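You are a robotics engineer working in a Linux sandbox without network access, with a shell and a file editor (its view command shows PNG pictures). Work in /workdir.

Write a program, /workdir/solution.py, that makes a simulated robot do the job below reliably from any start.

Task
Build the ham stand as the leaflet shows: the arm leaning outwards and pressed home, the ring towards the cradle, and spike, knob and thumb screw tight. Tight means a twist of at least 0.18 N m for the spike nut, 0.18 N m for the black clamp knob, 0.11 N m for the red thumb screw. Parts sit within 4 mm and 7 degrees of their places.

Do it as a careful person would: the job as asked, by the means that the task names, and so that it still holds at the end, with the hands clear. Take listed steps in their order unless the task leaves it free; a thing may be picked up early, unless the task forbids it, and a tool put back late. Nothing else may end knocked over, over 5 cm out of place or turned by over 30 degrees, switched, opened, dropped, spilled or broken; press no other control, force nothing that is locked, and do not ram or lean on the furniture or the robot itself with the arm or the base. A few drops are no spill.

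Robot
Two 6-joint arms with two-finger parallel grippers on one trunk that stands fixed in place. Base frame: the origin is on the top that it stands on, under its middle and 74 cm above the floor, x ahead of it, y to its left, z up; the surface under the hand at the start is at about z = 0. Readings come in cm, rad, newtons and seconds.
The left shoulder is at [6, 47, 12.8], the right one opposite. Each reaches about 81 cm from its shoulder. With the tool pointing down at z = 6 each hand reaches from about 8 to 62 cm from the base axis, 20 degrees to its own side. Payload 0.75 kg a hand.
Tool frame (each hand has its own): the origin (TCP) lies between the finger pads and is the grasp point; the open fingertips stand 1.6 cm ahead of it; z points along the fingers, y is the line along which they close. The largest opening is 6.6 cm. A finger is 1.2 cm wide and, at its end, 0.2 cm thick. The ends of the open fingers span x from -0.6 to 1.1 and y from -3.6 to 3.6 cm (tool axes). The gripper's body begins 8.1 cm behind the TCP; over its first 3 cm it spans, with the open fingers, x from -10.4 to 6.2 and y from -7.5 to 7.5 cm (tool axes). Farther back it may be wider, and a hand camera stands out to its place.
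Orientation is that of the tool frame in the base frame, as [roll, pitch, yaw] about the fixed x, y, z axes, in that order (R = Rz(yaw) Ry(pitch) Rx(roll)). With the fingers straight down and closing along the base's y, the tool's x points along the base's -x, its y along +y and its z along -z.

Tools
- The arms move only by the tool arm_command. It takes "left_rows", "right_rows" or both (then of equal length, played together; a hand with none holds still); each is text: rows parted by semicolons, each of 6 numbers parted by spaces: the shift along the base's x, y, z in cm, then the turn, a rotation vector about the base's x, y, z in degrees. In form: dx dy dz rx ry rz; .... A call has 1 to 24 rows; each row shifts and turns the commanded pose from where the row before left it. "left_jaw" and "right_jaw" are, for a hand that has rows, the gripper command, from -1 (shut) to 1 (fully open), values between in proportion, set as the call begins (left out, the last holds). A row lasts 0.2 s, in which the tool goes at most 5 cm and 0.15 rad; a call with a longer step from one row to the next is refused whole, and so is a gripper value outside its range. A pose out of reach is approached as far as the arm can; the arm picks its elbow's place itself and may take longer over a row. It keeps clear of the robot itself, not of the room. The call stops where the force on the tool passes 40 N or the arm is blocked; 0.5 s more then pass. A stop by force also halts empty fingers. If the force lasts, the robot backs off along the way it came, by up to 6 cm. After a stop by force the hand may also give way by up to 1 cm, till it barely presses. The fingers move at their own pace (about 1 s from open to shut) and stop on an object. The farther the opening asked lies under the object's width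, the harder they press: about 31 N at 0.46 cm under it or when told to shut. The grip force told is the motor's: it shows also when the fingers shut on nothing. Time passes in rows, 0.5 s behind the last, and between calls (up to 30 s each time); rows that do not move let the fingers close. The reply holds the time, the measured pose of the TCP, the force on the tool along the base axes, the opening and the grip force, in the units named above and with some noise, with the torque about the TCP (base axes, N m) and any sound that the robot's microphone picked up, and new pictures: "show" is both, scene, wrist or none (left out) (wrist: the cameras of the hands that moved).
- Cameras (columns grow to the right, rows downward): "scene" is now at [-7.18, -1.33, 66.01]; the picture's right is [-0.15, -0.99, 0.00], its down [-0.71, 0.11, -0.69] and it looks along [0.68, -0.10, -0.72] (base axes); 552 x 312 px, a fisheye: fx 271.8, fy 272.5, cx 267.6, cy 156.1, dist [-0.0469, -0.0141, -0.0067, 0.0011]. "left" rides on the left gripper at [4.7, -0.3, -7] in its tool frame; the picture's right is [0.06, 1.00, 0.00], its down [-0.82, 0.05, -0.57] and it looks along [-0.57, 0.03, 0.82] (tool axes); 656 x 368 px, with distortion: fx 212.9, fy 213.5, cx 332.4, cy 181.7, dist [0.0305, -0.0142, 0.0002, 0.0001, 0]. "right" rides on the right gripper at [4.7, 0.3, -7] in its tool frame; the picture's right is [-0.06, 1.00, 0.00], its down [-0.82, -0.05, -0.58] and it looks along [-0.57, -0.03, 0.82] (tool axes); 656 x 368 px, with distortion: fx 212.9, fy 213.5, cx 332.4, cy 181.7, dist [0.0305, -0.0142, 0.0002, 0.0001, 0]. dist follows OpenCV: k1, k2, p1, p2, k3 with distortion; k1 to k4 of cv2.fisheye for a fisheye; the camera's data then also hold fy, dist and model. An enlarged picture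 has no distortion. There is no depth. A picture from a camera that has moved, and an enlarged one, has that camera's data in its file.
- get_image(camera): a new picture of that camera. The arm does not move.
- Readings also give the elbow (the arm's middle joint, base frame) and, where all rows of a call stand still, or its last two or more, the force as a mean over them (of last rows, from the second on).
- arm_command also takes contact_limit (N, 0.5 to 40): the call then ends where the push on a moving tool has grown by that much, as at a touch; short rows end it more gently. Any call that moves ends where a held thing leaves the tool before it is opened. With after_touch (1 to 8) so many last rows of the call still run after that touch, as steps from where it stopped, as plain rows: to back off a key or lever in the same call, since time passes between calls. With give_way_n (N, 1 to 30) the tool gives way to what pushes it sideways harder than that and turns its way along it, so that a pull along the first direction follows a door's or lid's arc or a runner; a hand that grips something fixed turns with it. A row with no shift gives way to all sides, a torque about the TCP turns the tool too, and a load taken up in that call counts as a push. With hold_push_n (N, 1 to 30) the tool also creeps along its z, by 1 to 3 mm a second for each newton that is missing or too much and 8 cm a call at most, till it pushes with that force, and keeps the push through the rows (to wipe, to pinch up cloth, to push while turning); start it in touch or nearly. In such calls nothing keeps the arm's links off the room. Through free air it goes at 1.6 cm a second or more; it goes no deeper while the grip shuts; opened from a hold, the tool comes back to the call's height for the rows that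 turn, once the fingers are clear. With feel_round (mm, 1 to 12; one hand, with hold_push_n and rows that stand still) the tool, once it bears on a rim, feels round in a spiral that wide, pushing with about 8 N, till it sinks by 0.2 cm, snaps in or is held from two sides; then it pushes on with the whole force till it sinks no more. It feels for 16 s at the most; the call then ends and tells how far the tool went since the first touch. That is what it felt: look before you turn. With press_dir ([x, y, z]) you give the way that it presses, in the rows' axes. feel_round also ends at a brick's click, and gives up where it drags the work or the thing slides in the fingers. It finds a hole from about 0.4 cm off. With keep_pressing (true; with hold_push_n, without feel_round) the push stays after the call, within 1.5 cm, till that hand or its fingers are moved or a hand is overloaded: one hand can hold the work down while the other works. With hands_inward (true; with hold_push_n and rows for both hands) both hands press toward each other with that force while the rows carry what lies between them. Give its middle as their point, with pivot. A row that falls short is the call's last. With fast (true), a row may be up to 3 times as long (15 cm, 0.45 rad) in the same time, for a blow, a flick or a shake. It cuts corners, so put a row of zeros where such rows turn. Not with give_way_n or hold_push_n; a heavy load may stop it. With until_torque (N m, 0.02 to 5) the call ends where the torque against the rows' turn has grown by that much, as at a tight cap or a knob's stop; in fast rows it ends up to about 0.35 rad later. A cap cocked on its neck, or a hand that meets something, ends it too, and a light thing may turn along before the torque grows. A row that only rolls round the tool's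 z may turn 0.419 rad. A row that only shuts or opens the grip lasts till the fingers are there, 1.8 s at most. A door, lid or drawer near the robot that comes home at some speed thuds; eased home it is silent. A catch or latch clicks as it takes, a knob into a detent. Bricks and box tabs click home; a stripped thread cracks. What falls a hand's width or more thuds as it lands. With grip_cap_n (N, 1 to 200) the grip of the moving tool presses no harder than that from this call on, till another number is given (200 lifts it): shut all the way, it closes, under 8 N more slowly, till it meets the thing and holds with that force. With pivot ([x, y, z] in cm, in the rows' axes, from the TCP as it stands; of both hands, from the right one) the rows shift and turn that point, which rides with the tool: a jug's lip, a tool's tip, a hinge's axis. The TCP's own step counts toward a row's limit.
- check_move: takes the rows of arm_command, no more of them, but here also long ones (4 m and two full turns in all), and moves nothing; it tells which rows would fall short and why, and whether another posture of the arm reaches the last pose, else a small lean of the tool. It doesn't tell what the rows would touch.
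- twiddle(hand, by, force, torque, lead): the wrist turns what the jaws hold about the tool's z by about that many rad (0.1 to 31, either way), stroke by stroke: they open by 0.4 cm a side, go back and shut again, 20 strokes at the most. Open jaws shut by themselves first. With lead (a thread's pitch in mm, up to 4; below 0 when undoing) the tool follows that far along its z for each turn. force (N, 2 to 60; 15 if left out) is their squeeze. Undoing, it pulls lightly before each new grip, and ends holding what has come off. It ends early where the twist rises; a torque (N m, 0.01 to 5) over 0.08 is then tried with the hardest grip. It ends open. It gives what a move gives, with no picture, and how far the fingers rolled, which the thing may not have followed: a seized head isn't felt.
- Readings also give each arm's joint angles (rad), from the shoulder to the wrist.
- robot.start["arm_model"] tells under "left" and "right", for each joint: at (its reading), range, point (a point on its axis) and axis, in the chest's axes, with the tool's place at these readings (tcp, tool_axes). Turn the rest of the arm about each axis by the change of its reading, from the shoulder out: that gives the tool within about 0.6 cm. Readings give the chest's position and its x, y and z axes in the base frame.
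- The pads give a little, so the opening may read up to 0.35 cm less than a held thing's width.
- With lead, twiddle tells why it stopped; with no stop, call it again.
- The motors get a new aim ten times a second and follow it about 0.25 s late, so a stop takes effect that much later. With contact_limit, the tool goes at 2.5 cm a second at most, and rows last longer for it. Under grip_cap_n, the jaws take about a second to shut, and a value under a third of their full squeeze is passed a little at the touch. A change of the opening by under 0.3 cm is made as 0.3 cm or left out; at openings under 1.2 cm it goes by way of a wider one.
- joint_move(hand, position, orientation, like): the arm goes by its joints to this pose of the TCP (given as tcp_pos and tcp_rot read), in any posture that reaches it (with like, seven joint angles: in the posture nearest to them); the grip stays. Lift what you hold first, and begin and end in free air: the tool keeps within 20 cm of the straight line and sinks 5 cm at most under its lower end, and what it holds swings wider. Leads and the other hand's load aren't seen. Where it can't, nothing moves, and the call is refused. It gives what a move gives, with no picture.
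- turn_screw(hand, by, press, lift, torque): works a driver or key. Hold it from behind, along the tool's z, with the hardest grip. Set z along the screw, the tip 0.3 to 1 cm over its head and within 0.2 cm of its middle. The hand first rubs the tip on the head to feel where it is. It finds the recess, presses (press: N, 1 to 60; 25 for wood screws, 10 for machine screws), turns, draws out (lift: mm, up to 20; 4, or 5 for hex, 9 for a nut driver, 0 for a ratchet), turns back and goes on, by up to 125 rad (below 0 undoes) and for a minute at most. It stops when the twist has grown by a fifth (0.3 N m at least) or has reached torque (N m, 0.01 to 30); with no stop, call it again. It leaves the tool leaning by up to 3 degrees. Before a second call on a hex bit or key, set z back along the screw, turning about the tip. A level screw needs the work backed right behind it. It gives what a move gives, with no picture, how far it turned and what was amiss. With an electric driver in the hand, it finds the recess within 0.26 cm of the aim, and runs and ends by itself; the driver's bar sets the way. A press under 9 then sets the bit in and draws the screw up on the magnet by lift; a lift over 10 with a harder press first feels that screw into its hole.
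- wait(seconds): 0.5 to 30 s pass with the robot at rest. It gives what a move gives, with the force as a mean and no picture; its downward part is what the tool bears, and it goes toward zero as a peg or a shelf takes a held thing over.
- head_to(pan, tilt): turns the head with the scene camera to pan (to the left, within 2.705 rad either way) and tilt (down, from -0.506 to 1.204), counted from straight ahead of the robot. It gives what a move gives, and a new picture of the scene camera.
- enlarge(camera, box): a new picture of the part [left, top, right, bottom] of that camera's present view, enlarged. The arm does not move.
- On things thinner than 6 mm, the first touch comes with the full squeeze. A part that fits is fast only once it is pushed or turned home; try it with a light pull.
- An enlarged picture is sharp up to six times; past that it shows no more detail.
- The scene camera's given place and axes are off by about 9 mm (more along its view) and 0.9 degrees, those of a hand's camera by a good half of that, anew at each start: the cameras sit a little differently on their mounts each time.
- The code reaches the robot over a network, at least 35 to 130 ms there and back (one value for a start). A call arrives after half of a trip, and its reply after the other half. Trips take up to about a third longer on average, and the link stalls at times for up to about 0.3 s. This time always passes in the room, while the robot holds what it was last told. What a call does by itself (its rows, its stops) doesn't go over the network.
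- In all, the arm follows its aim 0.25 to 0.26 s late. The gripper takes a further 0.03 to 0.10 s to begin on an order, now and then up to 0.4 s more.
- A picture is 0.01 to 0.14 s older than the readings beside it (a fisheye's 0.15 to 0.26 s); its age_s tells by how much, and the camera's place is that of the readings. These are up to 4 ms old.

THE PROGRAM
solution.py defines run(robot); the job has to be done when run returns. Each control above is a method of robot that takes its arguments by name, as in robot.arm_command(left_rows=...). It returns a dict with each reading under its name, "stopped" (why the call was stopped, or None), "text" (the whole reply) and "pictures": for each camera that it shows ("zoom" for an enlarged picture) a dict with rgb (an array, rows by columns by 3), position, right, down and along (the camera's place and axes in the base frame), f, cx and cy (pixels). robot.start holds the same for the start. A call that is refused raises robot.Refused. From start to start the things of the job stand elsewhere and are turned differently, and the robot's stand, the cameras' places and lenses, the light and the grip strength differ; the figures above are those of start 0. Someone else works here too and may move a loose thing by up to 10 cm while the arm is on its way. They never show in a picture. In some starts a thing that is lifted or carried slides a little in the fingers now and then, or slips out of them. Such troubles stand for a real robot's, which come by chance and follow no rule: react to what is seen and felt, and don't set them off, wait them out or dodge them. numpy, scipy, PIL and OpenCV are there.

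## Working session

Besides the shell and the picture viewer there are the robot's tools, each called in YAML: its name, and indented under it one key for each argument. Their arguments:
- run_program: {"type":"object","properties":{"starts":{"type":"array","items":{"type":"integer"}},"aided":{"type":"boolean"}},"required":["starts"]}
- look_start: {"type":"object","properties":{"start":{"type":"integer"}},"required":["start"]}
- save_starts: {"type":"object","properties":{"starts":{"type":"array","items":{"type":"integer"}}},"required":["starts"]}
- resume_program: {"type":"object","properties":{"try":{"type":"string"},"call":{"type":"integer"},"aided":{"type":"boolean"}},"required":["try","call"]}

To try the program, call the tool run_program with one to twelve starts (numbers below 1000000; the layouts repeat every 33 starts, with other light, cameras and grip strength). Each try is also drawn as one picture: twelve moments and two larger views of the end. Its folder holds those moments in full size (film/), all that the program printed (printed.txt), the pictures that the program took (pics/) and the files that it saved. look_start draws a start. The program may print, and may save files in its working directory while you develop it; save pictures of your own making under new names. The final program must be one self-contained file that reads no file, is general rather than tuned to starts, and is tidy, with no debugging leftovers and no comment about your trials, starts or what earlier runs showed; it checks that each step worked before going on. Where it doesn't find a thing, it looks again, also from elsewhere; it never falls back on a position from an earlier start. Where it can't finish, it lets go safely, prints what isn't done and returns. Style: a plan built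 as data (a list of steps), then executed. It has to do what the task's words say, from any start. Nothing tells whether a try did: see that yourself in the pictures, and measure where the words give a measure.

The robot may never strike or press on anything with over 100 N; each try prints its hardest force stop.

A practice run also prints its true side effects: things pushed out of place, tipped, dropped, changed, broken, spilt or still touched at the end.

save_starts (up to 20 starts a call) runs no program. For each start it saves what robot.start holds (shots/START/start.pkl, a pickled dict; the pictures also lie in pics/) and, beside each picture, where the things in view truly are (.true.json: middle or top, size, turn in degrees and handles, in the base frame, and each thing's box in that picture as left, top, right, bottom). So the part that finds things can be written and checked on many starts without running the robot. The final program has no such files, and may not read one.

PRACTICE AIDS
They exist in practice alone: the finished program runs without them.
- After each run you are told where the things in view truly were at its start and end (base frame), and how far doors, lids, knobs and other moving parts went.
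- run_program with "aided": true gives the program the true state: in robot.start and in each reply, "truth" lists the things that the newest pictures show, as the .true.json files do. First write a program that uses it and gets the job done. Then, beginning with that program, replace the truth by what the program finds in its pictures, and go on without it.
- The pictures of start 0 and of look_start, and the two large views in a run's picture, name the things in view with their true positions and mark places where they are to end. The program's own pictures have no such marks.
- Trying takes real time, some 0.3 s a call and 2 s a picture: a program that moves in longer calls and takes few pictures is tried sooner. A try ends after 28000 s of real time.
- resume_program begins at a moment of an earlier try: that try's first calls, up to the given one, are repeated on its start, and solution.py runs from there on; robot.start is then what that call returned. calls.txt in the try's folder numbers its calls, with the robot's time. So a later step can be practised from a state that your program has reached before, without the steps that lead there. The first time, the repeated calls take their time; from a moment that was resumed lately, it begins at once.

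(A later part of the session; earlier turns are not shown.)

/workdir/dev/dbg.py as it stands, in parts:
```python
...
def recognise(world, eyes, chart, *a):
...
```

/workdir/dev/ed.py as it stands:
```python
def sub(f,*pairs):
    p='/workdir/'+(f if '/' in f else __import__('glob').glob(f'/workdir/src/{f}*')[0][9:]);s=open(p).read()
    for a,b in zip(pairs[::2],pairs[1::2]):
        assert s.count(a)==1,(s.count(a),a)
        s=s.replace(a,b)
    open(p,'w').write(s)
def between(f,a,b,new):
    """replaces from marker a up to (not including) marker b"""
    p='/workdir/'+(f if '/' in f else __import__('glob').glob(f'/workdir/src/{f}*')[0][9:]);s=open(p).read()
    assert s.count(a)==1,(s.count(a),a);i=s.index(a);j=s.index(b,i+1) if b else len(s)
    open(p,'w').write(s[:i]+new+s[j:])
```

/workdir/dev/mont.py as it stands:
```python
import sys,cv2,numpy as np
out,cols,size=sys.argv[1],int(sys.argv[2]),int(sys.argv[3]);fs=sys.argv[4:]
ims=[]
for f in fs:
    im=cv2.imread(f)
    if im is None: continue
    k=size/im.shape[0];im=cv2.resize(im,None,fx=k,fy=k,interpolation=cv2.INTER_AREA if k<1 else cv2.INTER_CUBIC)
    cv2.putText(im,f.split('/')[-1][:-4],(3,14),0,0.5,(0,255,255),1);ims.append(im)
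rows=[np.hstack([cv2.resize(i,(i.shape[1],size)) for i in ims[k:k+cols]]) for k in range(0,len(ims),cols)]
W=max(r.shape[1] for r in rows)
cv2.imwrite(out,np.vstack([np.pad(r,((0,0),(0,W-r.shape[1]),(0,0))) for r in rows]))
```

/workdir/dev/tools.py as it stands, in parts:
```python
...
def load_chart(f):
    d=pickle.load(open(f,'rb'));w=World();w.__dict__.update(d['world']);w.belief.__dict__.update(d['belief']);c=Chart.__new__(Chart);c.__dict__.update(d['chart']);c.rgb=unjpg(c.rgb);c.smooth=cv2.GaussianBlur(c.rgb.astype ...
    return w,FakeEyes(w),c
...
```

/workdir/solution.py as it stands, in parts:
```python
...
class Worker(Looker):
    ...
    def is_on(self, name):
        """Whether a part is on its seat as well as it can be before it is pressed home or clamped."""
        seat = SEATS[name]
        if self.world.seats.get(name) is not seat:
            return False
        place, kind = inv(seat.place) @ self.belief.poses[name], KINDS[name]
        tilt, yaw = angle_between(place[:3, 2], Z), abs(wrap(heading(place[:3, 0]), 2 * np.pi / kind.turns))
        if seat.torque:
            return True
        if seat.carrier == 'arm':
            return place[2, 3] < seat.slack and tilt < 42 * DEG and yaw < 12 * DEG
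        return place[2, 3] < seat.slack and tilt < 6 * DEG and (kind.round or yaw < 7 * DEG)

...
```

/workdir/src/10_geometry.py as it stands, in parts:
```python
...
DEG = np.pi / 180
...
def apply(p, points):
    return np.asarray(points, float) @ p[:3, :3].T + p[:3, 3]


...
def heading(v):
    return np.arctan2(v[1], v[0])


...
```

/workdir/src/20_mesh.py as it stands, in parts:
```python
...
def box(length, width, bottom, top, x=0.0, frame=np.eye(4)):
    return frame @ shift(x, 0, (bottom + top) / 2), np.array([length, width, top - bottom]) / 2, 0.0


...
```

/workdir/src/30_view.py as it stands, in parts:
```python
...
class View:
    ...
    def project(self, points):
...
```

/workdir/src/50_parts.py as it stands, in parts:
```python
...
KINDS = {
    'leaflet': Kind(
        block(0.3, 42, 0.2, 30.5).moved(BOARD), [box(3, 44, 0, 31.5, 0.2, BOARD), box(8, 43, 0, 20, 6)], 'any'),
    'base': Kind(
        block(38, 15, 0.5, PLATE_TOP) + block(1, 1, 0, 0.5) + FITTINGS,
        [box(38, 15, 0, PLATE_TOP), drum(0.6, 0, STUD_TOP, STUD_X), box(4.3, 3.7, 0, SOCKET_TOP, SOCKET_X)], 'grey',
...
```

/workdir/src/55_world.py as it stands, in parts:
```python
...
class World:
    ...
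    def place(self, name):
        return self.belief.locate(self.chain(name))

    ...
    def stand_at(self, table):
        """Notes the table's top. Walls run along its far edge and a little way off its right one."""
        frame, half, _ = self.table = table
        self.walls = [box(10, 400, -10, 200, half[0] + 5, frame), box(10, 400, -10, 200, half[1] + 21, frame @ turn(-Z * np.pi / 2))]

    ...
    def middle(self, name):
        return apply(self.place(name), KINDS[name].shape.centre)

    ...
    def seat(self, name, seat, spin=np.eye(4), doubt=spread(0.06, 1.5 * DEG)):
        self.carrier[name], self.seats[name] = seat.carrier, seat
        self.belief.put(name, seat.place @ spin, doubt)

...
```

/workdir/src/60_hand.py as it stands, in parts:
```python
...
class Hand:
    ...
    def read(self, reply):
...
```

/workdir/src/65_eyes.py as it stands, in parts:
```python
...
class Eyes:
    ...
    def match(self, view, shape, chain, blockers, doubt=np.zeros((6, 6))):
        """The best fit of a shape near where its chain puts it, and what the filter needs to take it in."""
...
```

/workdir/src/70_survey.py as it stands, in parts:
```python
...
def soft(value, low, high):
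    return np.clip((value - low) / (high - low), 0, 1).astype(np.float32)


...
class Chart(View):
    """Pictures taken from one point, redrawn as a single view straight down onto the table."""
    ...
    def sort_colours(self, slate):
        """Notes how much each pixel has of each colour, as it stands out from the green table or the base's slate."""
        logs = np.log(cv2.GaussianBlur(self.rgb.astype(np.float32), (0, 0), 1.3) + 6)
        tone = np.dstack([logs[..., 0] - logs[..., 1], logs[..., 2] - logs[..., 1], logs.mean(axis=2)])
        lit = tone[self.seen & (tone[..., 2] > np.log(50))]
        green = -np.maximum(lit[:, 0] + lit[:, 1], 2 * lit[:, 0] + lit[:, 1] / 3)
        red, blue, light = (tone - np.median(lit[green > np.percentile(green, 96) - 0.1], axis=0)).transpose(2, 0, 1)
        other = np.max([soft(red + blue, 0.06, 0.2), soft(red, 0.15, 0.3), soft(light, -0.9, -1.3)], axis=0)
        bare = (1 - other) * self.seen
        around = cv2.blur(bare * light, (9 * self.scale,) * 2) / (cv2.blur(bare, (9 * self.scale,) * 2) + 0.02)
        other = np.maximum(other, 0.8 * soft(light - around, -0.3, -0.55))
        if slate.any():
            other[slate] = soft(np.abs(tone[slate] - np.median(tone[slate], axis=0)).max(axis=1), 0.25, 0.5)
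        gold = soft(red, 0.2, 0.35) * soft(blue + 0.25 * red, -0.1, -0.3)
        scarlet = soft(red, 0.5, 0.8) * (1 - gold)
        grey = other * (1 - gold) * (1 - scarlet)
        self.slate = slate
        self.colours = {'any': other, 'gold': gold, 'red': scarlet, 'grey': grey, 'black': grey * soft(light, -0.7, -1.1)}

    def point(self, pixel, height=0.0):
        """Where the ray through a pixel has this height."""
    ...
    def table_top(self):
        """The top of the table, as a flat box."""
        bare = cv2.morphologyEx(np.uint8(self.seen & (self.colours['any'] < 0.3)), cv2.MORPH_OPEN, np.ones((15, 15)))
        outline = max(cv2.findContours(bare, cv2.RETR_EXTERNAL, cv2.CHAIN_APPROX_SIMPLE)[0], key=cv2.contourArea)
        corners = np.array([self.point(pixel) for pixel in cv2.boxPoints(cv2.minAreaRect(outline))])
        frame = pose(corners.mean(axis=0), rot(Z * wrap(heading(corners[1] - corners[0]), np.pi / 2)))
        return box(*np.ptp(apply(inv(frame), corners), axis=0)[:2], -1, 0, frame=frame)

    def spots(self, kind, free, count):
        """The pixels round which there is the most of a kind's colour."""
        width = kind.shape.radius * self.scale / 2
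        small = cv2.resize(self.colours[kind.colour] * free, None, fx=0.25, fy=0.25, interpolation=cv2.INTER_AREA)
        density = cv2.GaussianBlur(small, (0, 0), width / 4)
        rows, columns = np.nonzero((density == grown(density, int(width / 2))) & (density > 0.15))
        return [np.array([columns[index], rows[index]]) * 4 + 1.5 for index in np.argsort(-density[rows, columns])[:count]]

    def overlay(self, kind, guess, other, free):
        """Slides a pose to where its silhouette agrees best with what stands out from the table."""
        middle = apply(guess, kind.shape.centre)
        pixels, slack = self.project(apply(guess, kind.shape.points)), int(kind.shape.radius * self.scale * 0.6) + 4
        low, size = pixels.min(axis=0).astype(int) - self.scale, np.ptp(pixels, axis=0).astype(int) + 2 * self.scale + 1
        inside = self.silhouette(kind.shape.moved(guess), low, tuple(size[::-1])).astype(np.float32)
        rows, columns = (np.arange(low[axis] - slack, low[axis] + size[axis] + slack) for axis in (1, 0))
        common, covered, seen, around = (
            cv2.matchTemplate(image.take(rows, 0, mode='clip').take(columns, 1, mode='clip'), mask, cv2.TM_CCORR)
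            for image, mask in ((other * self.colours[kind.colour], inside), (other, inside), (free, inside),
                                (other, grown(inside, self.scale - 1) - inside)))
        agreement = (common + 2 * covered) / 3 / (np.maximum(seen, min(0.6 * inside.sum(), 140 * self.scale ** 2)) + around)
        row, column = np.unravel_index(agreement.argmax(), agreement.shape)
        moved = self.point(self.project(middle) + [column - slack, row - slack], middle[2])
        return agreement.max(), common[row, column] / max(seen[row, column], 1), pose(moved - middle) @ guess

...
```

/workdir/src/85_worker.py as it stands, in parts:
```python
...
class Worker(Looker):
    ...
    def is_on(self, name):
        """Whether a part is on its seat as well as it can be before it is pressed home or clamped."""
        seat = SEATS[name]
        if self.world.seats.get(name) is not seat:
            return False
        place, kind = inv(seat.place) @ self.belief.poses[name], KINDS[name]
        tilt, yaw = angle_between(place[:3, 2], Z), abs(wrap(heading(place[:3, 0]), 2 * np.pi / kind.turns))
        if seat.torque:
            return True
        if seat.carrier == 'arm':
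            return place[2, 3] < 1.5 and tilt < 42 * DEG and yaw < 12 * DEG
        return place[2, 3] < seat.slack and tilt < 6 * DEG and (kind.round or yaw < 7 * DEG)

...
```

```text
truly, at the start (base frame, cm): slate stand base middle [35.5, 3.2, 3.3], turned 79.0 degrees; steel drip dish middle [53.9, 38.9, 1.0], turned 129.0 degrees; black spacer middle [20.4, 43.6, 1.0], turned -8.0 degrees; steel ham cradle middle [12.3, 17.5, 2.1], turned -169.0 degrees; hoof ring middle [8.4, -23.4, 4.3], turned -167.0 degrees; thick brass washer middle [28.1, -46.2, 0.5], turned -2.0 degrees; spike nut middle [23.0, 27.2, 1.3], turned 59.0 degrees; wooden stand arm middle [39.6, -37.0, 1.7], turned -88.0 degrees; black clamp knob middle [21.6, -21.4, 1.4], turned -46.0 degrees; red thumb screw middle [15.6, -6.7, 0.9], turned 13.0 degrees; small parts holder middle [39.5, -25.0, 1.2], turned 180.0 degrees; leaflet middle [60.2, 7.4, 13.3], turned -83.0 degrees
truly, at the end (base frame, cm): slate stand base middle [35.2, 7.9, 3.3], turned 87.0 degrees; steel drip dish middle [34.6, -3.1, 3.3], turned 107.0 degrees; black spacer middle [34.6, -3.2, 3.7], turned -178.0 degrees; steel ham cradle middle [34.5, -3.1, 6.8], turned -93.0 degrees; hoof ring middle [37.1, 27.9, 20.4], turned -118.0 degrees; thick brass washer middle [28.1, -46.2, 0.5], turned -2.0 degrees; spike nut middle [34.6, -3.1, 7.5], turned 157.0 degrees; wooden stand arm middle [36.0, 22.4, 10.9], turned 87.0 degrees; black clamp knob middle [21.6, -21.4, 1.4], turned -46.0 degrees; red thumb screw middle [15.6, -6.7, 0.9], turned 13.0 degrees; small parts holder middle [39.5, -25.0, 1.2], turned 180.0 degrees; leaflet middle [60.2, 7.4, 13.3], turned -83.0 degrees
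                                                                                                                                                                                                                                                                                                                                                                                                                                                                                                                                                                                                                                                                                                                                                                                                                                                                                                                                                                                                                                                                                                                                                                                                                                                                                                                                                                                                                                                                                                                                                                                                                                                                                                                                                                                                                                                                                                                                                                                                                                                                                                         
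calls 968 real 3104 s | GAVE UP at ('fit', 'ring') | 528:ring does not stay where it is put | 606:ring is not where it should be | 639:left hand was stopped: stopped in row 3 (left hand): for | 663:no hand can bring ring to its place | 735:no hand can bring ring to its place | 759:no hand can bring ring to its place | 781:no hand can bring ring to its place | 857:no hand can bring ring to its place | 946:ring is nowhere to be seen | 968:ring lies otherwise than planned

start 122: the program ran to its end; ended at 1370 s after 631 calls; force stops 0; side effects: none; picture: runs/034_start122/film.png
truly, at the start (base frame, cm): slate stand base middle [27.2, -4.4, 3.3], turned -165.0 degrees; steel drip dish middle [46.9, 25.0, 1.0], turned -81.0 degrees; black spacer middle [39.0, 35.8, 1.0], turned 132.0 degrees; steel ham cradle middle [24.5, 18.8, 2.1], turned -115.0 degrees; hoof ring middle [22.6, -37.3, 4.3], turned 29.0 degrees; thick brass washer middle [36.0, -52.1, 0.5], turned 20.0 degrees; spike nut middle [36.0, 27.4, 1.3], turned -97.0 degrees; wooden stand arm middle [42.2, -56.4, 1.7], turned 73.0 degrees; black clamp knob middle [32.6, -34.7, 1.4], turned -84.0 degrees; red thumb screw middle [30.5, -25.8, 0.9], turned 118.0 degrees; small parts holder middle [44.5, -35.0, 1.2], turned 180.0 degrees; leaflet middle [60.4, -6.1, 13.3], turned -95.0 degrees
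truly, at the end (base frame, cm): slate stand base middle [27.2, -4.4, 3.3], turned -165.0 degrees; steel drip dish middle [46.9, 25.0, 1.0], turned -81.0 degrees; black spacer middle [39.0, 35.8, 1.0], turned 132.0 degrees; steel ham cradle middle [24.5, 18.8, 2.1], turned -115.0 degrees; hoof ring middle [22.6, -37.3, 4.3], turned 29.0 degrees; thick brass washer middle [36.0, -52.1, 0.5], turned 20.0 degrees; spike nut middle [36.0, 27.4, 1.3], turned -97.0 degrees; wooden stand arm middle [42.2, -56.4, 1.7], turned 73.0 degrees; black clamp knob middle [32.6, -34.7, 1.4], turned -84.0 degrees; red thumb screw middle [30.5, -25.8, 0.9], turned 118.0 degrees; small parts holder middle [44.5, -35.0, 1.2], turned 180.0 degrees; leaflet middle [60.4, -6.1, 13.3], turned -95.0 degrees
                                                                                                                                                                                                                                                                                                                                                                                                                                                                                                                                                                                                                                                                                                                                                                                                                                                                                                                                                                                                                                                                                                                                                                                                                                                                                                                                                                                                                                                                                                                                                                                                                                                                    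                                                                                                                                                                                                                                                                                                                                                                                                                 
calls 631 real 1736 s | GAVE UP at ('fit', 'dish') | 121:dish is nowhere to be seen | 267:nut is nowhere to be seen | 333:no hand can bring dish to its place | 410:no hand can bring dish to its place | 415:no hand can bring dish to its place | 441:no hand can bring dish to its place | 518:no hand can bring dish to its place | 521:no hand can bring dish to its place | 551:no hand can bring dish to its place | 628:no hand can bring dish to its place | 631:no hand can bring dish to its place

start 123: the program ran to its end; ended at 1338 s after 757 calls; force stops 0; side effects: none; picture: runs/034_start123/film.png
truly, at the start (base frame, cm): slate stand base middle [26.0, 5.0, 3.3], turned -90.0 degrees; steel drip dish middle [42.3, 53.6, 1.0], turned -35.0 degrees; black spacer middle [14.5, 33.3, 1.0], turned -3.0 degrees; steel ham cradle middle [8.9, 18.1, 2.1], turned 2.0 degrees; hoof ring middle [14.4, -28.7, 4.3], turned -66.0 degrees; thick brass washer middle [13.8, -18.2, 0.5], turned 33.0 degrees; spike nut middle [27.8, 34.9, 1.3], turned 135.0 degrees; wooden stand arm middle [39.7, 5.1, 1.7], turned 159.0 degrees; black clamp knob middle [38.0, -8.6, 1.4], turned 25.0 degrees; red thumb screw middle [41.2, -34.5, 0.9], turned -168.0 degrees; small parts holder middle [34.5, -25.0, 1.2], turned 180.0 degrees; leaflet middle [57.5, 11.4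, 13.3], turned -90.0 degrees
truly, at the end (base frame, cm): slate stand base middle [25.7, 1.8, 3.3], turned -90.0 degrees; steel drip dish middle [25.8, 12.9, 3.3], turned -93.0 degrees; black spacer middle [25.9, 12.8, 3.7], turned -6.0 degrees; steel ham cradle middle [25.9, 12.8, 6.8], turned 89.0 degrees; hoof ring middle [14.9, -12.1, 5.2], turned -176.0 degrees; thick brass washer middle [13.8, -18.2, 0.5], turned 33.0 degrees; spike nut middle [25.8, 12.8, 7.5], turned 113.0 degrees; wooden stand arm middle [25.6, -12.8, 10.9], turned -91.0 degrees; black clamp knob middle [38.0, -8.6, 1.4], turned 25.0 degrees; red thumb screw middle [41.2, -34.5, 0.9], turned -168.0 degrees; small parts holder middle [34.5, -25.0, 1.2], turned 180.0 degrees; leaflet middle [57.5, 11.4, 13.3], turned -90.0 degrees
                                                                                                                                                                                                                                                                                                                                                                                                                                                                                                                                                                                                                                                                                                                                                                                                                                                                                                                                                                                                                                                                                                                                                                                                                                                                                                                                                                                                                                                                                                                                                                                                                                        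                                                                                                                                                                                                                                                                                                                                                                                                                                                                                                                                      
calls 757 real 2492 s | GAVE UP at ('fit', 'ring') | 358:ring lies otherwise than planned | 360:ring is not where it should be | 543:ring does not stay where it is put | 617:ring is not where it should be | 653:ring is not where it should be | 717:no hand can bring ring to its place | 722:no hand can bring ring to its place | 725:no hand can bring ring to its place | 757:ring is not where it should be

start 129: the program ran to its end; ended at 2742 s after 2022 calls; force stops 0; side effects: ham ring is still touched; picture: runs/034_start129/film.png
truly, at the start (base frame, cm): slate stand base middle [31.7, -12.2, 3.3], turned 0.0 degrees; steel drip dish middle [59.2, 29.0, 1.0], turned 117.0 degrees; black spacer middle [36.2, 34.0, 1.0], turned 157.0 degrees; steel ham cradle middle [24.1, 3.4, 2.1], turned -125.0 degrees; hoof ring middle [30.3, -28.3, 4.3], turned -85.0 degrees; thick brass washer middle [34.5, -48.2, 0.5], turned -119.0 degrees; spike nut middle [29.1, 25.9, 1.3], turned 154.0 degrees; wooden stand arm middle [46.0, 1.3, 1.7], turned 87.0 degrees; black clamp knob middle [21.6, -29.5, 1.4], turned -48.0 degrees; red thumb screw middle [43.2, -39.8, 0.9], turned 86.0 degrees; small parts holder middle [44.5, -30.0,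 1.2], turned 180.0 degrees; leaflet middle [65.7, -1.4, 13.3], turned -90.0 degrees
truly, at the end (base frame, cm): slate stand base middle [20.6, -15.3, 3.3], turned 5.0 degrees; steel drip dish middle [9.6, -16.1, 3.3], turned 77.0 degrees; black spacer middle [9.6, -16.2, 3.7], turned 144.0 degrees; steel ham cradle middle [9.7, -16.2, 6.8], turned -176.0 degrees; hoof ring middle [32.4, -14.4, 24.0], turned 6.0 degrees; thick brass washer middle [34.5, -48.2, 0.5], turned -119.0 degrees; spike nut middle [9.7, -16.2, 7.5], turned 66.0 degrees; wooden stand arm middle [35.2, -14.0, 10.9], turned 5.0 degrees; black clamp knob middle [21.6, -29.5, 1.4], turned -48.0 degrees; red thumb screw middle [43.2, -39.8, 0.9], turned 86.0 degrees; small parts holder middle [44.5, -30.0, 1.2], turned 180.0 degrees; leaflet middle [65.7, -1.4, 13.3], turned -90.0 degrees
                                                                                                                                                                                                                                                                                                                                                                                                                                                                                                                                                                                                                                                                                                                                                                                                                                                                                                                                                                                                                                                                                                                                                                                                                                                                                                                                                                                                                                                                                                                                                                                  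                                                                                                                                                                                                                                                                                                                                                                                                                                                                                                                                                       
calls 2022 real 3944 s | GAVE UP at ('fit', 'ring') | 403:arm does not go onto base | 629:ring does not stay where it is put | 809:ring does not stay where it is put | 1005:ring does not stay where it is put | 1201:ring does not stay where it is put | 1399:ring does not stay where it is put | 1583:ring does not go onto arm | 1620:ring does not go onto arm | 1824:ring does not stay where it is put | 2022:ring does not stay where it is put
```

```bash
cd /workdir && python3 - <<'EOF'
exec(open('dev/ed.py').read())
sub('85', "return place[2, 3] < seat.slack and tilt < 42 * DEG", "return place[2, 3] < 1.5 and tilt < 42 * DEG")
EOF
grep -a "chart\|nut" runs/034_start102/printed.txt | cut -c1-420 | head -14; echo; grep -a -v "^== mark" runs/034_start122/printed.txt | cut -c1-420 | head -34
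```

```text
leaflet 1.20; base 1.83; holder 1.85; arm 1.62; cradle 1.58; ring 1.45; dish 1.45; spacer 1.74; washer 1.69; knob 1.66; screw 1.54; nut 1.38;    #3 chart scene leaflet[57.9  1.2 13.2] base[43.7 -3.8  3.3] holder[ 45.1 -34.5   1.2] arm[ 47.5 -44.8   1.7] cradle[10.8 13.2  2.1] ring[ 21.6 -23.6   4.3] dish[46.1 28.8  0.9] spacer[18.6 38.4  1. ] washer[ 27.6 -11.2   0.4] knob[30.8 -3.7  1.4] screw[ 21.  -47.1   0.9] nut
knob 1.59;    #19 chart right knob[31.2  3.6  1.4] MISSING [] []
== mark 210: begin fit nut
fit: no hand can bring the nut to its place
nut 1.44;    #45 chart left nut[22.8 18.1  1.3] MISSING [] []
== mark 213: begin fit nut
fit: no hand can bring the nut to its place
nut 1.39;    #47 chart left nut[22.8 18.1  1.3] MISSING [] []
== mark 216: begin fit nut
fit: no hand can bring the nut to its place
   #49 chart left MISSING ['nut'] [('nut', 1.34), ('nut', 1.02), ('nut', 0.89)]
   #50 chart scene MISSING ['nut'] [('nut', 1.37), ('nut', 0.97), ('nut', 0.95), ('nut', 0.89)]
nut 1.32;    #52 chart left nut[22.7 18.1  1.3] MISSING [] []
== mark 232: begin fit nut

   #1 left fingers sup 0.87 surp 1.4 d [-0.21  0.38 -0.5 ] [ 0.7  0.  -0.2]
   #2 right fingers sup 0.87 surp 1.3 d [0.48 0.01 0.15] [-0.4  0.5  0.1]
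leaflet 1.90; base 1.79; holder 1.86; arm 1.56; ring 1.51; knob 1.70; washer 1.67; screw 1.40;    #3 chart scene leaflet[58.2 -5.6 13.2] base[26.8 -4.1  3.3] holder[ 44.1 -34.6   1.2] arm[ 42.  -56.    1.7] ring[ 22.4 -36.9   4.3] knob[ 32.3 -34.3   1.4] washer[ 35.8 -51.7   0.4] screw[ 30.2 -25.5   0.9] MISSING ['dish', 'spacer', 'cradle', 'nut'] []
   #4 left base sup 0.83 surp 3.3 d [ 0.16 -2.21  0.7 ] [ 2.1 -5.3 -6.6]
   #4 left fingers sup 0.85 surp 1.0 d [0.01 0.01 0.01] [-0.1  0.1 -0.1]
   #5 left base sup 0.92 surp 1.8 d [ 0.68 -0.15  0.07] [-0.5 -1.   0. ]
   #5 left fingers sup 0.92 surp 0.6 d [-0.01  0.01 -0.  ] [ 0.1 -0.  -0. ]
   #6 left base sup 0.83 surp 0.9 d [-0.01 -0.11  0.04] [ 0.1  0.1 -0.2]
   #7 left base sup 0.77 surp 1.9 d [-0.03  0.   -0.1 ] [ 0.1 -0.2 -0.4]
   #8 right base sup 0.83 surp 2.5 d [ 0.49 -3.24 -2.63] [-3.5  1.6 -2.2]
   #8 right fingers sup 0.90 surp 1.8 d [-0.02 -0.04  0.02] [ 0.1 -0.2  0.2]
   #9 right base sup 0.85 surp 3.0 d [0.54 1.07 0.92] [ 2.3 -1.   0. ]
   #9 right fingers sup 0.86 surp 2.1 d [-0.   -0.04  0.01] [-0. -0.  0.]
   #10 right base sup 0.79 surp 0.9 d [-0.05  0.07  0.04] [-0.1 -0.1  0.1]
   #11 right base sup 0.79 surp 1.1 d [ 0.03 -0.1   0.04] [-0.3 -0.   0.1]
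   #12 chart scene MISSING ['dish', 'spacer', 'cradle', 'nut'] []
   #13 right leaflet sup 0.95 surp 1.1 d [-0.05 -0.06 -0.02] [ 0.2  0.1 -0.3]
   #13 right base sup 0.85 surp 0.9 d [ 0.04  0.05 -0.03] [ 0.  -0.1  0.1]
   #13 right holder sup 0.92 surp 0.8 d [ 0.05 -0.08 -0.09] [0.  0.1 0.1]
   #13 right ring sup 0.61 surp 1.1 d [-0.03 -0.1  -0.05] [-0.   0.1 -0.1]
   #13 right ring WARY sup 0.77 surp 0.3 d [-0.09 -0.15 -0.01] [-0.1  0.2 -1. ]
   #13 right knob sup 0.79 surp 1.5 d [ 0.04 -0.14 -0.15] [0.8 0.3 0.1]
   #13 right knob WARY sup 0.82 surp 0.8 d [ 0.05 -0.21 -0.19] [ 0.9  0.4 -0.6]
   #13 right screw sup 0.76 surp 0.9 d [-0.04  0.01 -0.01] [ 0.1 -0.2 -0.9]
   #14 chart right MISSING ['dish', 'spacer', 'cradle', 'nut'] []
   #15 left base sup 0.92 surp 0.6 d [-0.02 -0.04  0.03] [-0.2 -0.1 -0. ]
   #16 chart left MISSING ['dish', 'spacer', 'cradle', 'nut'] []
   #17 right holder sup 0.83 surp 1.3 d [-0.28 -0.08 -0.24] [ 0.   0.4 -0. ]
   #17 right arm sup 0.75 surp 1.2 d [ 0.08 -0.07 -0.15] [0.  0.1 0.3]
   #17 right ring sup 0.81 surp 1.7 d [-0.03  0.15  0.03] [ 0.1 -0.2  1. ]
   #17 right ring WARY sup 0.84 surp 0.4 d [-0.06  0.2  -0.02] [ 0.2 -0.4  1.3]
   #17 right washer sup 0.85 surp 0.5 d [-0.01 -0.02 -0.1 ] [-0.  -0.1  0.2]
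cradle 1.48;    #18 chart right cradle[ 54.  -25.3   2.1] MISSING ['dish', 'spacer', 'nut'] []
   #19 chart left MISSING ['dish', 'spacer', 'nut'] []
```

```bash
cd /workdir && python3 dev/mont.py tmp/m.png 1 700 runs/034_start102/v003.jpg runs/034_start122/v003.jpg
```

```text
(no output)
```

View /workdir/tmp/m.png

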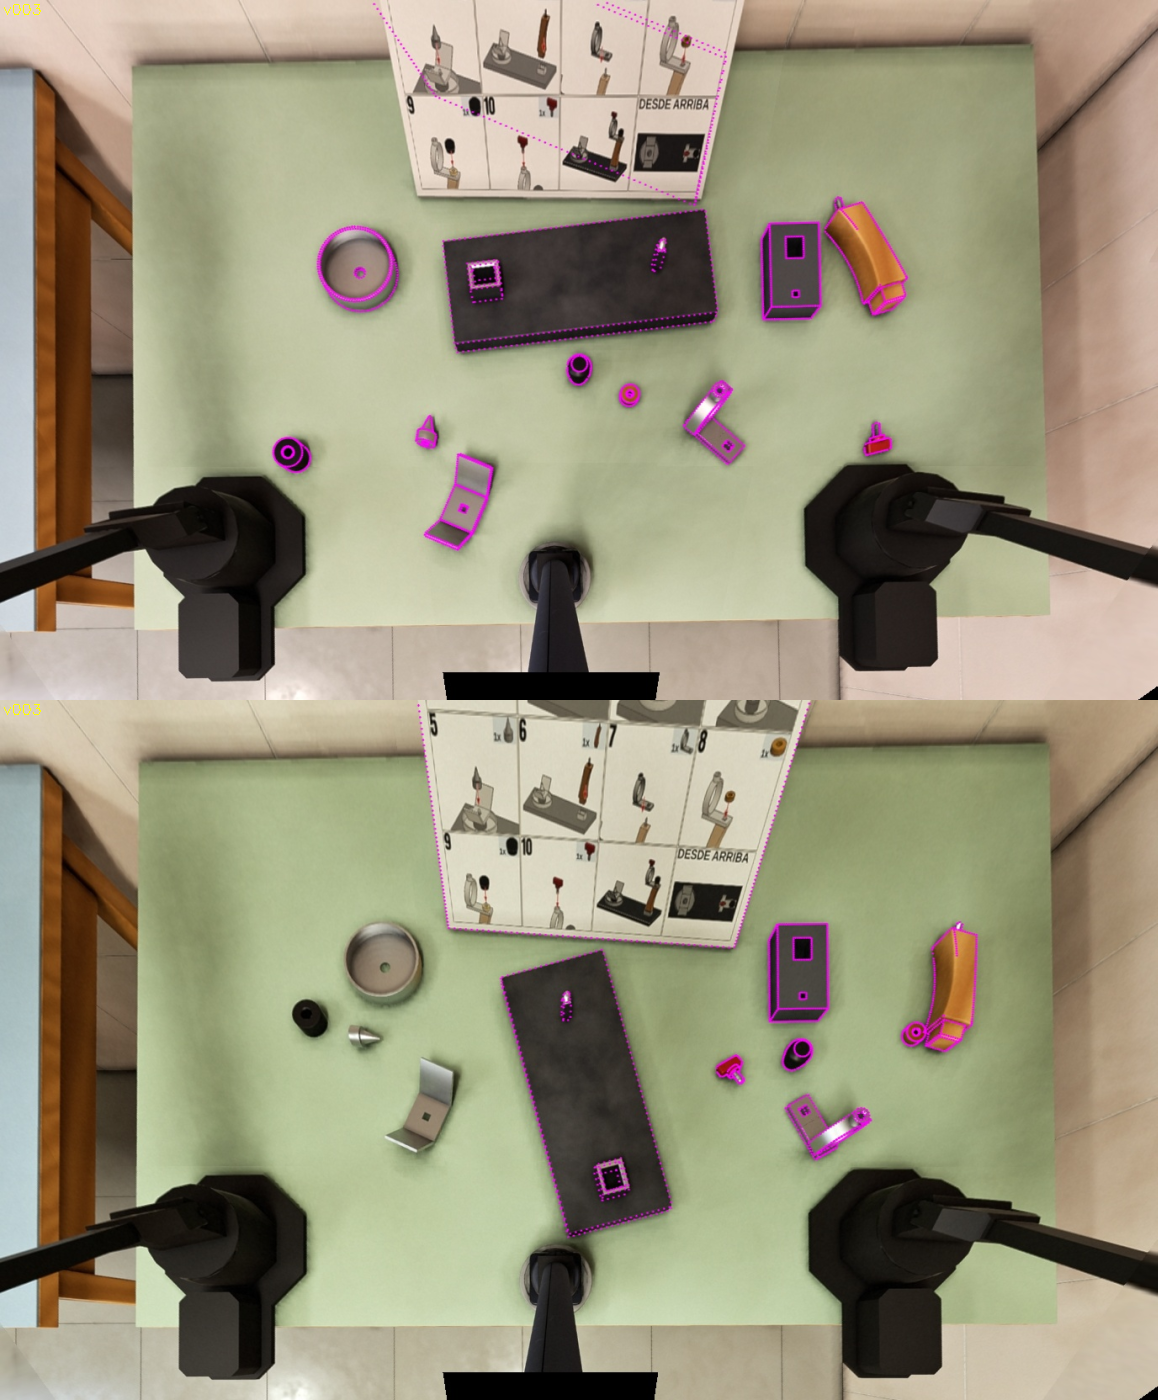

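```bash
cd /workdir && cat dev/rec.py; grep -aoh "leaflet [0-9.]*;" runs/0[23]*/printed.txt | sort | uniq -c | awk '{printf "%s×%s ",$3,$1}'; ls runs/*/chart003.pkl | wc -l; cat > tmp/s4.py <<'EOF'
exec(open('/workdir/dev/tools.py').read())
w,e,c=load_chart('runs/034_start102/chart003.pkl')
_s=Chart.sightings
def s(self,name,free,*a):
    r=_s(self,name,free,*a)
    if name=='leaflet':
        print(self.spots(KINDS[name],free,3))
        for x in r: print(x.place[:3,3],heading(x.place[:3,0])/DEG,x.score)
        cv2.imwrite('tmp/m.png',cv2.resize(np.hstack([self.colours['any']*255,free*255]),None,fx=.5,fy=.5))
        sys.exit()
    return r
Chart.sightings=s
recognise(w,e,c,1.18,[])
EOF
python3 tmp/s4.py
```

```text
exec(open('/workdir/dev/tools.py').read())
import re
_s=Chart.sightings;ALL=[]
def s2(self,*a):
    r=_s(self,*a);ALL.extend(r);return r
Chart.sightings=s2
def tpos(t): return np.array(t.get('middle_cm',t.get('middle',t.get('position',t.get('center')))))
for f in sys.argv[1:]:
    ALL.clear();w,e,c=load_chart(f);s=int(re.search(r'start(\d+)',f)[1]);T=truth(s)
    recognise(w,e,c,1.18,());out=[]
    for n in KINDS:
        if n not in T or n=='leaflet':continue
        t=[v for k,v in T[n].items() if k in('middle','centre','center','pos','position','xyz')or k.startswith('mid')][0]
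        d=lambda p:np.linalg.norm(apply(p,KINDS[n].shape.centre)[:2]-t[:2])
        good=max([x.score for x in ALL if x.name==n and d(x.place)<5],default=0);bad=max([x.score for x in ALL if x.name==n and d(x.place)>=5],default=0)
        ok=n in w.carrier and d(w.place(n))<5
        if not ok or good-bad<0.3 or good<1.25: out.append('%s%s %.2f/%.2f'%(n,'' if ok else '!!',good,bad))
    print(f[5:-13],*out,sep='  ',flush=True)
1.20;×1 1.23;×1 1.24;×1 1.34;×1 1.65;×1 1.68;×1 1.72;×1 1.74;×1 1.75;×1 1.76;×2 1.77;×2 1.78;×1 1.79;×2 1.80;×3 1.81;×5 1.82;×1 1.83;×1 1.84;×1 1.85;×1 1.86;×1 1.87;×3 1.89;×3 1.90;×3 1.91;×9 1.92;×6 1.93;×1 38
[array([685.5, 221.5])]
[52.05  -4.175 -0.098] -160.1414201469204 1.164089758001615
[55.272  2.075 -0.098] 157.7682143475485 1.1903777165199263
[53.434  1.31  -0.098] 151.06167188716728 1.1395842635981484
[55.73  -1.436 -0.098] -179.51776850933246 1.0519898494607467[ WARN:0@3.612] global loadsave.cpp:1063 imwrite_ Unsupported depth image for selected encoder is fallbacked to CV_8U.
```

View /workdir/tmp/m.png

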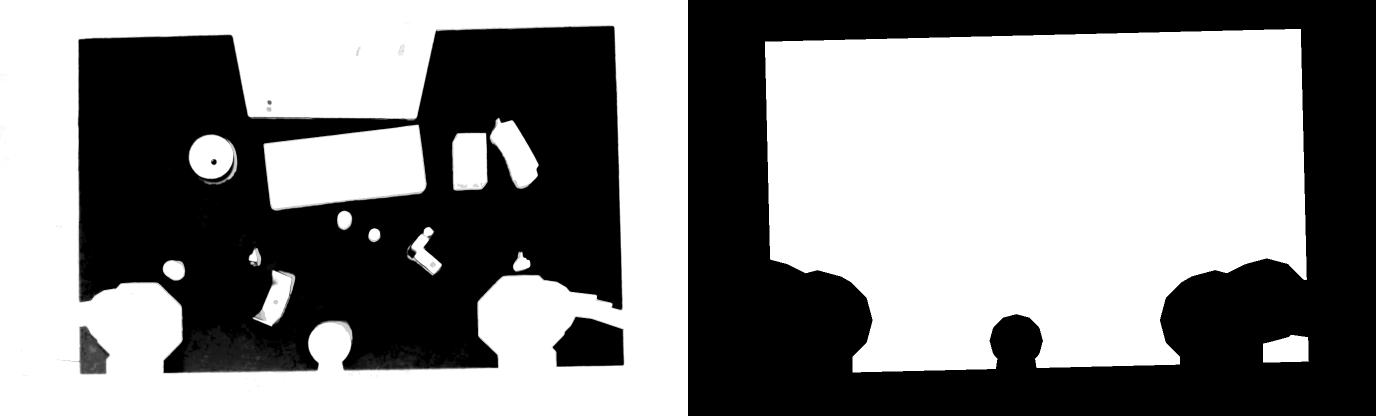

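```bash
cd /workdir && python3 - <<'EOF'
exec(open('dev/ed.py').read())
sub('70', """        outline = max(cv2.findContours(bare, cv2.RETR_EXTERNAL, cv2.CHAIN_APPROX_SIMPLE)[0], key=cv2.contourArea)
""", """        patches = cv2.findContours(bare, cv2.RETR_EXTERNAL, cv2.CHAIN_APPROX_SIMPLE)[0]
        areas = [cv2.contourArea(patch) for patch in patches]
        outline = np.vstack([patch for patch, area in zip(patches, areas) if area > 0.3 * max(areas)])
""", """        self.colours = {'any': other, 'gold': gold, 'red': scarlet, 'grey': grey, 'black': grey * soft(light, -0.7, -1.1)}
""", """        self.colours = {'any': other, 'gold': gold, 'red': scarlet, 'grey': grey,
                        'black': grey * soft(light, -0.7, -1.1), 'pale': other * soft(light, -0.6, -0.3)}
""", """        pixels, slack = self.project(apply(guess, kind.shape.points)), int(kind.shape.radius * self.scale * 0.6) + 4
""", """        pixels = self.project(apply(guess, kind.shape.points))
        slack = int((0.6 * kind.shape.radius + 0.8 * max(0.0, middle[2] - 5)) * self.scale) + 4
""")
sub('50', "box(8, 43, 0, 20, 6)], 'any'),", "box(8, 43, 0, 20, 6)], 'pale'),")
sub('dev/rec.py', "recognise(w,e,c,1.18,());out=[]", """old=w.table;w.stand_at(c.table_top());recognise(w,e,c,1.18,());out=[]
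    out.append('T%s L%.2f'%((2*w.table[1][:2]).round(),max([x.score for x in ALL if x.name=='leaflet'],default=0)))""")
EOF
export OMP_NUM_THREADS=1 OPENBLAS_NUM_THREADS=1; F=($(ls runs/*/chart003.pkl)); (timeout 570 python3 dev/rec.py ${F[@]:0:19} > tmp/pa.txt 2>&1 & timeout 570 python3 dev/rec.py ${F[@]:19} > tmp/pb.txt 2>&1; wait); cat tmp/pa.txt tmp/pb.txt | cut -c1-150
```

```text
029_start22  T[ 86. 136.] L1.89  nut 1.25/1.07
029_start3  T[ 87. 136.] L1.88
031_start33  T[ 86. 135.] L1.78  nut 1.20/1.05
031_start39  T[ 84. 133.] L1.86  cradle 1.49/1.20
031_start43  T[ 88. 137.] L1.79
031_start45  T[ 87. 137.] L1.77
031_start49  T[ 84. 134.] L1.89
031_start50  T[ 85. 134.] L1.89  nut 1.41/1.16
031_start53  T[ 86. 137.] L1.75  nut 1.38/1.20
031_start54  T[ 83. 131.] L1.77  nut 1.20/0.90  washer!! 0.00/0.00
032_start87  T[ 86. 136.] L1.85  washer!! 0.00/0.00
032_start88  T[ 84. 134.] L1.88  nut 1.20/1.08
032_start97  T[ 85. 134.] L1.89
032_start990004  T[ 86. 136.] L1.87  cradle 1.48/1.19
032_start990007  T[ 89. 139.] L1.59  nut 1.27/1.13
032_start990014  T[ 85. 134.] L1.86  nut 1.26/1.05
032_start990015  T[ 85. 135.] L1.87
034_start101  T[ 88. 138.] L1.80  cradle 1.46/1.24
034_start102  T[ 85. 135.] L1.86
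034_start104  T[ 88. 139.] L1.69  ring 0.83/1.40
```

```bash
cd /workdir && export OMP_NUM_THREADS=1 OPENBLAS_NUM_THREADS=1; F=($(ls runs/*/chart003.pkl)); (nohup python3 dev/rec.py ${F[@]:29} ${F[@]:10:9} > tmp/pb.txt 2>&1 &) ; grep -ac "let_go ring" runs/034*/printed.txt | tr '\n' ' '; echo; python3 - <<'EOF'
import glob,re
for f in sorted(glob.glob('/workdir/runs/034*/printed.txt')):
    L=[l.strip() for l in open(f,errors='ignore')]
    for i,l in enumerate(L[:-1]):
        if re.match(r'(fit|press|tighten): the (ring|arm|knob|washer) (is not where|does not go|lies other)',l):
            j=max(k for k in range(i) if ' plan ' in L[k] or 'begin' in L[k])
            out=[]
            for x in L[j+1:i]:
                m=re.match(r'#(\d+) (\w+) (\w+)( WARY)? sup ([\d.]+) surp ([\d.]+)',x)
                if m: out.append(f'{m[1]}{m[3][:2]}{"W" if m[4] else ""} {m[5]}/{m[6]}')
                elif 'gate' in x or 'down' in x or 'felt' in x: out.append(re.sub(r'.*\[.*? ([-\d.]+) *\] axis.*',r'h\1',x))
            print(f[23:26],l[9:22],L[j][:34],'|',' '.join(out[-6:]))
EOF
```

```text
runs/034_start101/printed.txt:40 runs/034_start102/printed.txt:0 runs/034_start104/printed.txt:57 runs/034_start107/printed.txt:39 runs/034_start108/printed.txt:64 runs/034_start110/printed.txt:16 runs/034_start112/printed.txt:46 runs/034_start117/printed.txt:27 runs/034_start118/printed.txt:9 runs/034_start122/printed.txt:0 runs/034_start123/printed.txt:9 runs/034_start129/printed.txt:57 
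101 arm is not wh ring plan l(a 34, 15 t 5) 0s | 72ri 0.82/0.3 72ba 0.65/1.1 72baW 0.70/0.3 72ar 0.35/2.1 72di 0.53/0.5
101 ring is not w ring plan l(a 34, 16 t25) 0s | 180ri 0.77/0.3 180ar 0.74/1.7 h2.33 h-0. h-0. 181ri 0.23/3.2
104 ring is not w ring plan r(a 36,-22 t31) 0s | 142ar 0.71/1.7 h2.08 h0.21 h-0.16 143ri 0.15/0.9 143riW 0.18/0.7
104 arm is not wh ring plan r(a 36,-22 t15) 0s | 224ri 0.81/1.2 224ba 0.64/1.0 224baW 0.73/0.7 224ar 0.31/1.2
104 arm is not wh ring plan r(a 36,-22 t15) 0s | 327ri 0.79/1.3 327ba 0.59/0.2 327baW 0.71/0.9 327ar 0.35/1.4
107 ring is not w ring plan r(a 26,-10 t36) 0s | 62ri 0.73/0.4 62ar 0.71/1.8 h2.08 h0.16 h0.04 63ri 0.22/2.1
107 ring is not w ring plan r(a 26,-10 t36) 0s | 98ri 0.71/0.7 98ar 0.71/1.4 h2.04 h-0.02 h-0.06 99ri 0.22/1.7
107 ring is not w ring plan r(a 26,-10 t25) 0s | 237di 0.67/0.6 h2.19 h0.02 h-0.02 238ri 0.20/1.4 238riW 0.31/2.1
107 ring is not w ring plan r(a 26,-10 t30) 0s | 280di 0.70/1.0 h2.14 h0.12 h0.12 281ri 0.20/3.0 281riW 0.25/2.3
107 washer lies o washer plan r(13,-24 t10) r(a 26,- | 315wa 0.01/0.3 315waW 0.88/4.6
107 arm is not wh washer plan r(a 26,-16 t 2) 0s | 319wa 0.75/0.8 319ar 0.38/0.8 319di 0.64/0.7 319ri 0.29/1.7
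107 arm is not wh washer plan r(a 26,-16 t 2) 0s | 322wa 0.76/0.5 322ba 0.77/1.4 322ar 0.42/1.9 322di 0.60/1.1 322ri 0.33/1.9
107 knob does not knob plan r(a 26,-16 t 5) 0s | 334kn 0.57/1.4 334ba 0.83/1.3 334ar 0.89/1.7 334wa 0.77/1.0 334ri 0.85/0.8 h1.02
110 ring is not w ring plan r(a 36,-26 t20) 0s | 96ar 0.75/1.4 h2.11 h0.41 h-0.84 h-0.51 97ri 0.22/1.3
110 ring is not w ring plan r(a 36,-26 t20) 0s | 173ar 0.77/1.5 h1.99 h0.1 h-0.08 174ri 0.24/1.4 174riW 0.40/1.9
110 ring is not w ring plan r(a 36,-25 t15) 0s | 186ar 0.75/1.5 h2.04 h0.09 h-0.13 187ri 0.17/1.7 187riW 0.25/3.8
110 ring is not w ring plan r(29,-39 t67) r(26,-49 t | 204ri 0.11/1.0 204riW 0.28/3.6
110 ring is not w ring plan r(39,-38 t64) r(28,-50 t | 216ri 0.11/1.0 216riW 0.17/2.2
110 ring is not w ring plan r(44,-31 t64) r(26,-49 t | 244ri 0.19/2.0 244riW 0.33/1.2
112 ring is not w ring plan r(a 31,-16 t30) 0s | 184ar 0.73/1.7 h2.14 h0.11 h-0.1 185ri 0.23/4.2 185riW 0.35/3.6
112 ring is not w ring plan r(a 31,-16 t30) 0s | 222di 0.69/1.0 h2.1 h0.03 h-0.04 223ri 0.17/0.9 223riW 0.25/2.0
112 ring is not w ring plan r(a 31,-16 t30) 0s | 329ri 0.75/0.6 329ar 0.72/1.1 h2.17 h-0.03 h-0.03 330ri 0.23/4.8
117 ring is not w ring plan r(a 30,-13 t35) 0s | 137ba 0.82/1.0 137ar 0.79/1.0 h2.12 h0.07 h-0.04 138ri 0.18/1.8
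117 arm is not wh ring plan r(a 33,-13 t16) 0s | 167ri 0.81/0.4 167ar 0.18/1.8
117 ring does not ring plan r(a 33,-14 t16) 0s | h2.61 h1.97 h1.07 h0.53 h-0.08 h0.63
117 arm is not wh ring plan r(a 33,-14 t22) 0s | 177ri 0.32/0.6 177riW 0.74/4.1 177ba 0.82/0.8 177ar 0.24/1.8 177di 0.68/0.5
117 ring is not w ring plan r(a 30,-13 t35) 0s | 235ri 0.76/1.0 235ar 0.73/1.7 h2.04 h0.16 h0.01 236ri 0.20/2.5
117 ring lies oth ring plan r(38,-24 t31) r(34,-39 t | 270ri 0.12/1.5 270riW 0.60/2.8
118 ring is not w ring plan l(a 35, 18 t20) 0s | 106ba 0.86/1.1 106ar 0.75/0.9 h2.19 h0.04 h-0.01 107ri 0.17/2.3
118 ring lies oth ring plan r(32,-11 t24) r(21, 12 t | 224ri 0.12/4.2 224riW 0.47/4.5
123 ring lies oth ring plan r(13,-26 t 5) r(a 26, -9 | 63ri 0.05/0.9 63riW 0.72/4.4
123 ring is not w ring plan r(16,-29 t11) r(a 26, -9 | 64ri 0.03/0.2 64riW 0.30/5.6
123 ring is not w ring plan r(a 25, -9 t30) 0s | 115ri 0.75/0.5 115ar 0.69/1.6 h1.92 h0. h-0.05 116ri 0.19/1.7
123 ring is not w ring plan l(18,-11 t20) l(25, 27 t | 133ri 0.18/0.9 133riW 0.40/2.1
123 ring is not w ring plan r(26, -0 t67) r(25,-41 t | 168ri 0.04/0.6
129 arm does not  arm plan l(b 35,-14 t51) 0s | 64ba 0.80/0.7 64cr 0.89/1.4 65ba 0.75/1.8 65ar 0.78/2.2 h1.93 h1.93
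129 ring does not ring plan r(a 31,-15 t25) 0s | 279ri 0.81/1.0 279ar 0.73/1.8 h2.09 h0.34 h0.31
129 ring does not ring plan r(a 31,-15 t25) 0s | 285ri 0.83/1.2 285ar 0.73/1.5 h2.03 h0.31 h0.31
```

```bash
cd /workdir && R=runs/034_start; python3 dev/mont.py tmp/m.png 4 260 ${R}107/v063.jpg ${R}107/v099.jpg ${R}107/v238.jpg ${R}104/v143.jpg ${R}110/v097.jpg ${R}110/v174.jpg ${R}110/v187.jpg ${R}112/v185.jpg ${R}112/v223.jpg ${R}117/v138.jpg ${R}118/v107.jpg ${R}123/v116.jpg ${R}101/v181.jpg ${R}101/v072.jpg  ${R}118/v100.jpg ${R}107/v070.jpg; grep -a -A22 "#63 " ${R}107/printed.txt | cut -c1-110;  grep -a -A18 "#107 " ${R}118/printed.txt | cut -c1-110
```

```text
   #63 right ring sup 0.22 surp 2.1 d [-0.05 -0.2   0.  ] [-2.6 -1.6  0.8]
fit: the ring is not where it should be
   #64 right base sup 0.75 surp 2.3 d [ 0.07 -0.27 -0.18] [ 1.3 -1.6 -0. ]
   #65 right arm sup 0.11 surp 0.5 d [-0.01  0.01 -0.06] [-0.  -0.1 -0.1]
   #65 right arm WARY sup 0.41 surp 1.2 d [ 0.16 -0.03 -0.15] [-4.1  1.4 -0.6]
   #66 right ring sup 0.14 surp 2.4 d [0.4  0.15 0.62] [-13.6   0.6   0.2]
   #67 right base sup 0.78 surp 2.2 d [0.05 0.36 0.03] [-0.1 -0.9 -0.3]
   #67 right base WARY sup 0.82 surp 1.4 d [0.08 0.35 0.16] [-0.7 -1.3 -0.3]
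   #68 right arm sup 0.23 surp 2.0 d [-0.09  0.12 -0.06] [ 0.4 -0.5 -0. ]
   #68 right arm WARY sup 0.77 surp 1.8 d [0.27 0.06 0.37] [-1.3  2.1  0.8]
   #69 right ring sup 0.11 surp 3.4 d [-0.1  -0.16 -0.25] [19.  -2.   2.3]
   #69 right ring WARY sup 0.80 surp 4.0 d [0.03 0.11 0.21] [ 1.1  9.1 46.8]
== mark 375: begin fit ring
ring plan r(a 22,-10 t25) r(a 26,-10 t31) 0s
   #70 right ring sup 0.74 surp 1.3 d [0.01 0.16 0.05] [-0.2 -0.4 -0.2]
   #71 right ring sup 0.76 surp 1.0 d [-0.02  0.03  0.01] [-0.2 -0.  -0.1]
   #72 right ring sup 0.75 surp 0.4 d [-0.03  0.05  0.01] [ 0.4 -0.1 -0.2]
== mark 389: pick ring
ring plan r(a 26,-10 t31) 0s
   #73 right ring sup 0.73 surp 0.4 d [ 0.02 -0.02 -0.03] [-0.1 -0.2  0.1]
   #73 right arm sup 0.73 surp 1.1 d [-0.06  0.07  0.12] [-0.1  0.3 -0.2]
   ring through gate 2.68 [0.03 0.12 1.96] axis [-0.2 -0.1] yaw 0.0 F [3.7, 15.4, 3.8] op 1.83
   ring through gate 0.62 [-0.07  0.07 -0.  ] axis [ 0.3 -0.2] yaw 0.1 F [3.6, 12.7, 4.7] op 1.83
   #107 left ring sup 0.17 surp 2.3 d [ 0.1   0.21 -0.72] [-25.6   3.3  -0.3]
fit: the ring is not where it should be
   #108 left base sup 0.57 surp 1.8 d [-0.23 -0.   -0.36] [-0.4 -0.7  0.2]
   #109 left arm sup 0.16 surp 0.7 d [-0.05  0.    0.01] [ 0.  -0.2  0. ]
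   #109 left arm WARY sup 0.46 surp 1.2 d [ 0.2  -0.01  0.21] [ 0.7  0.5 -0.4]
   #110 left ring sup 0.14 surp 1.6 d [-0.02  0.16 -0.21] [-11.3   0.8  -1.6]
   #111 left base sup 0.77 surp 1.5 d [ 0.12  0.11 -0.01] [ 0.3  0.4 -0.1]
   #111 left base WARY sup 0.82 surp 1.1 d [0.11 0.14 0.1 ] [ 0.7  0.8 -0.1]
   #112 left arm sup 0.70 surp 2.1 d [-0.16  0.09 -0.12] [-0.4 -0.5  0.2]
   #113 left ring sup 0.11 surp 0.8 d [-0.02  0.01 -0.1 ] [-1.8 -0.2 -1.1]
   #114 left base sup 0.81 surp 1.5 d [ 0.21 -0.16 -0.07] [0.  0.2 0.1]
   #115 left arm sup 0.70 surp 1.3 d [-0.06 -0.    0.16] [ 0.  -0.2  0. ]
   #116 left ring sup 0.21 surp 4.2 d [-0.29  0.19 -0.62] [-24.9   2.2  -4.3]
   #116 left ring WARY sup 0.18 surp 1.4 d [-0.21 -0.12 -0.06] [-5.7 -1.1  0.3]
   #117 left base sup 0.72 surp 2.1 d [-0.17 -0.09 -0.25] [-0.2  0.3 -0. ]
   #118 left arm sup 0.39 surp 1.6 d [-0.04  0.    0.07] [0.2 0.2 0.1]
   #118 left arm WARY sup 0.53 surp 2.7 d [-0.21  0.17  0.13] [  0.9  -3.  -23.8]
   #119 left ring sup 0.14 surp 2.0 d [-0.05  0.25  0.08] [-5.7  2.4  0.2]
   #120 left base sup 0.78 surp 1.3 d [ 0.05 -0.13 -0.1 ] [-0.2  0.   0. ]
```

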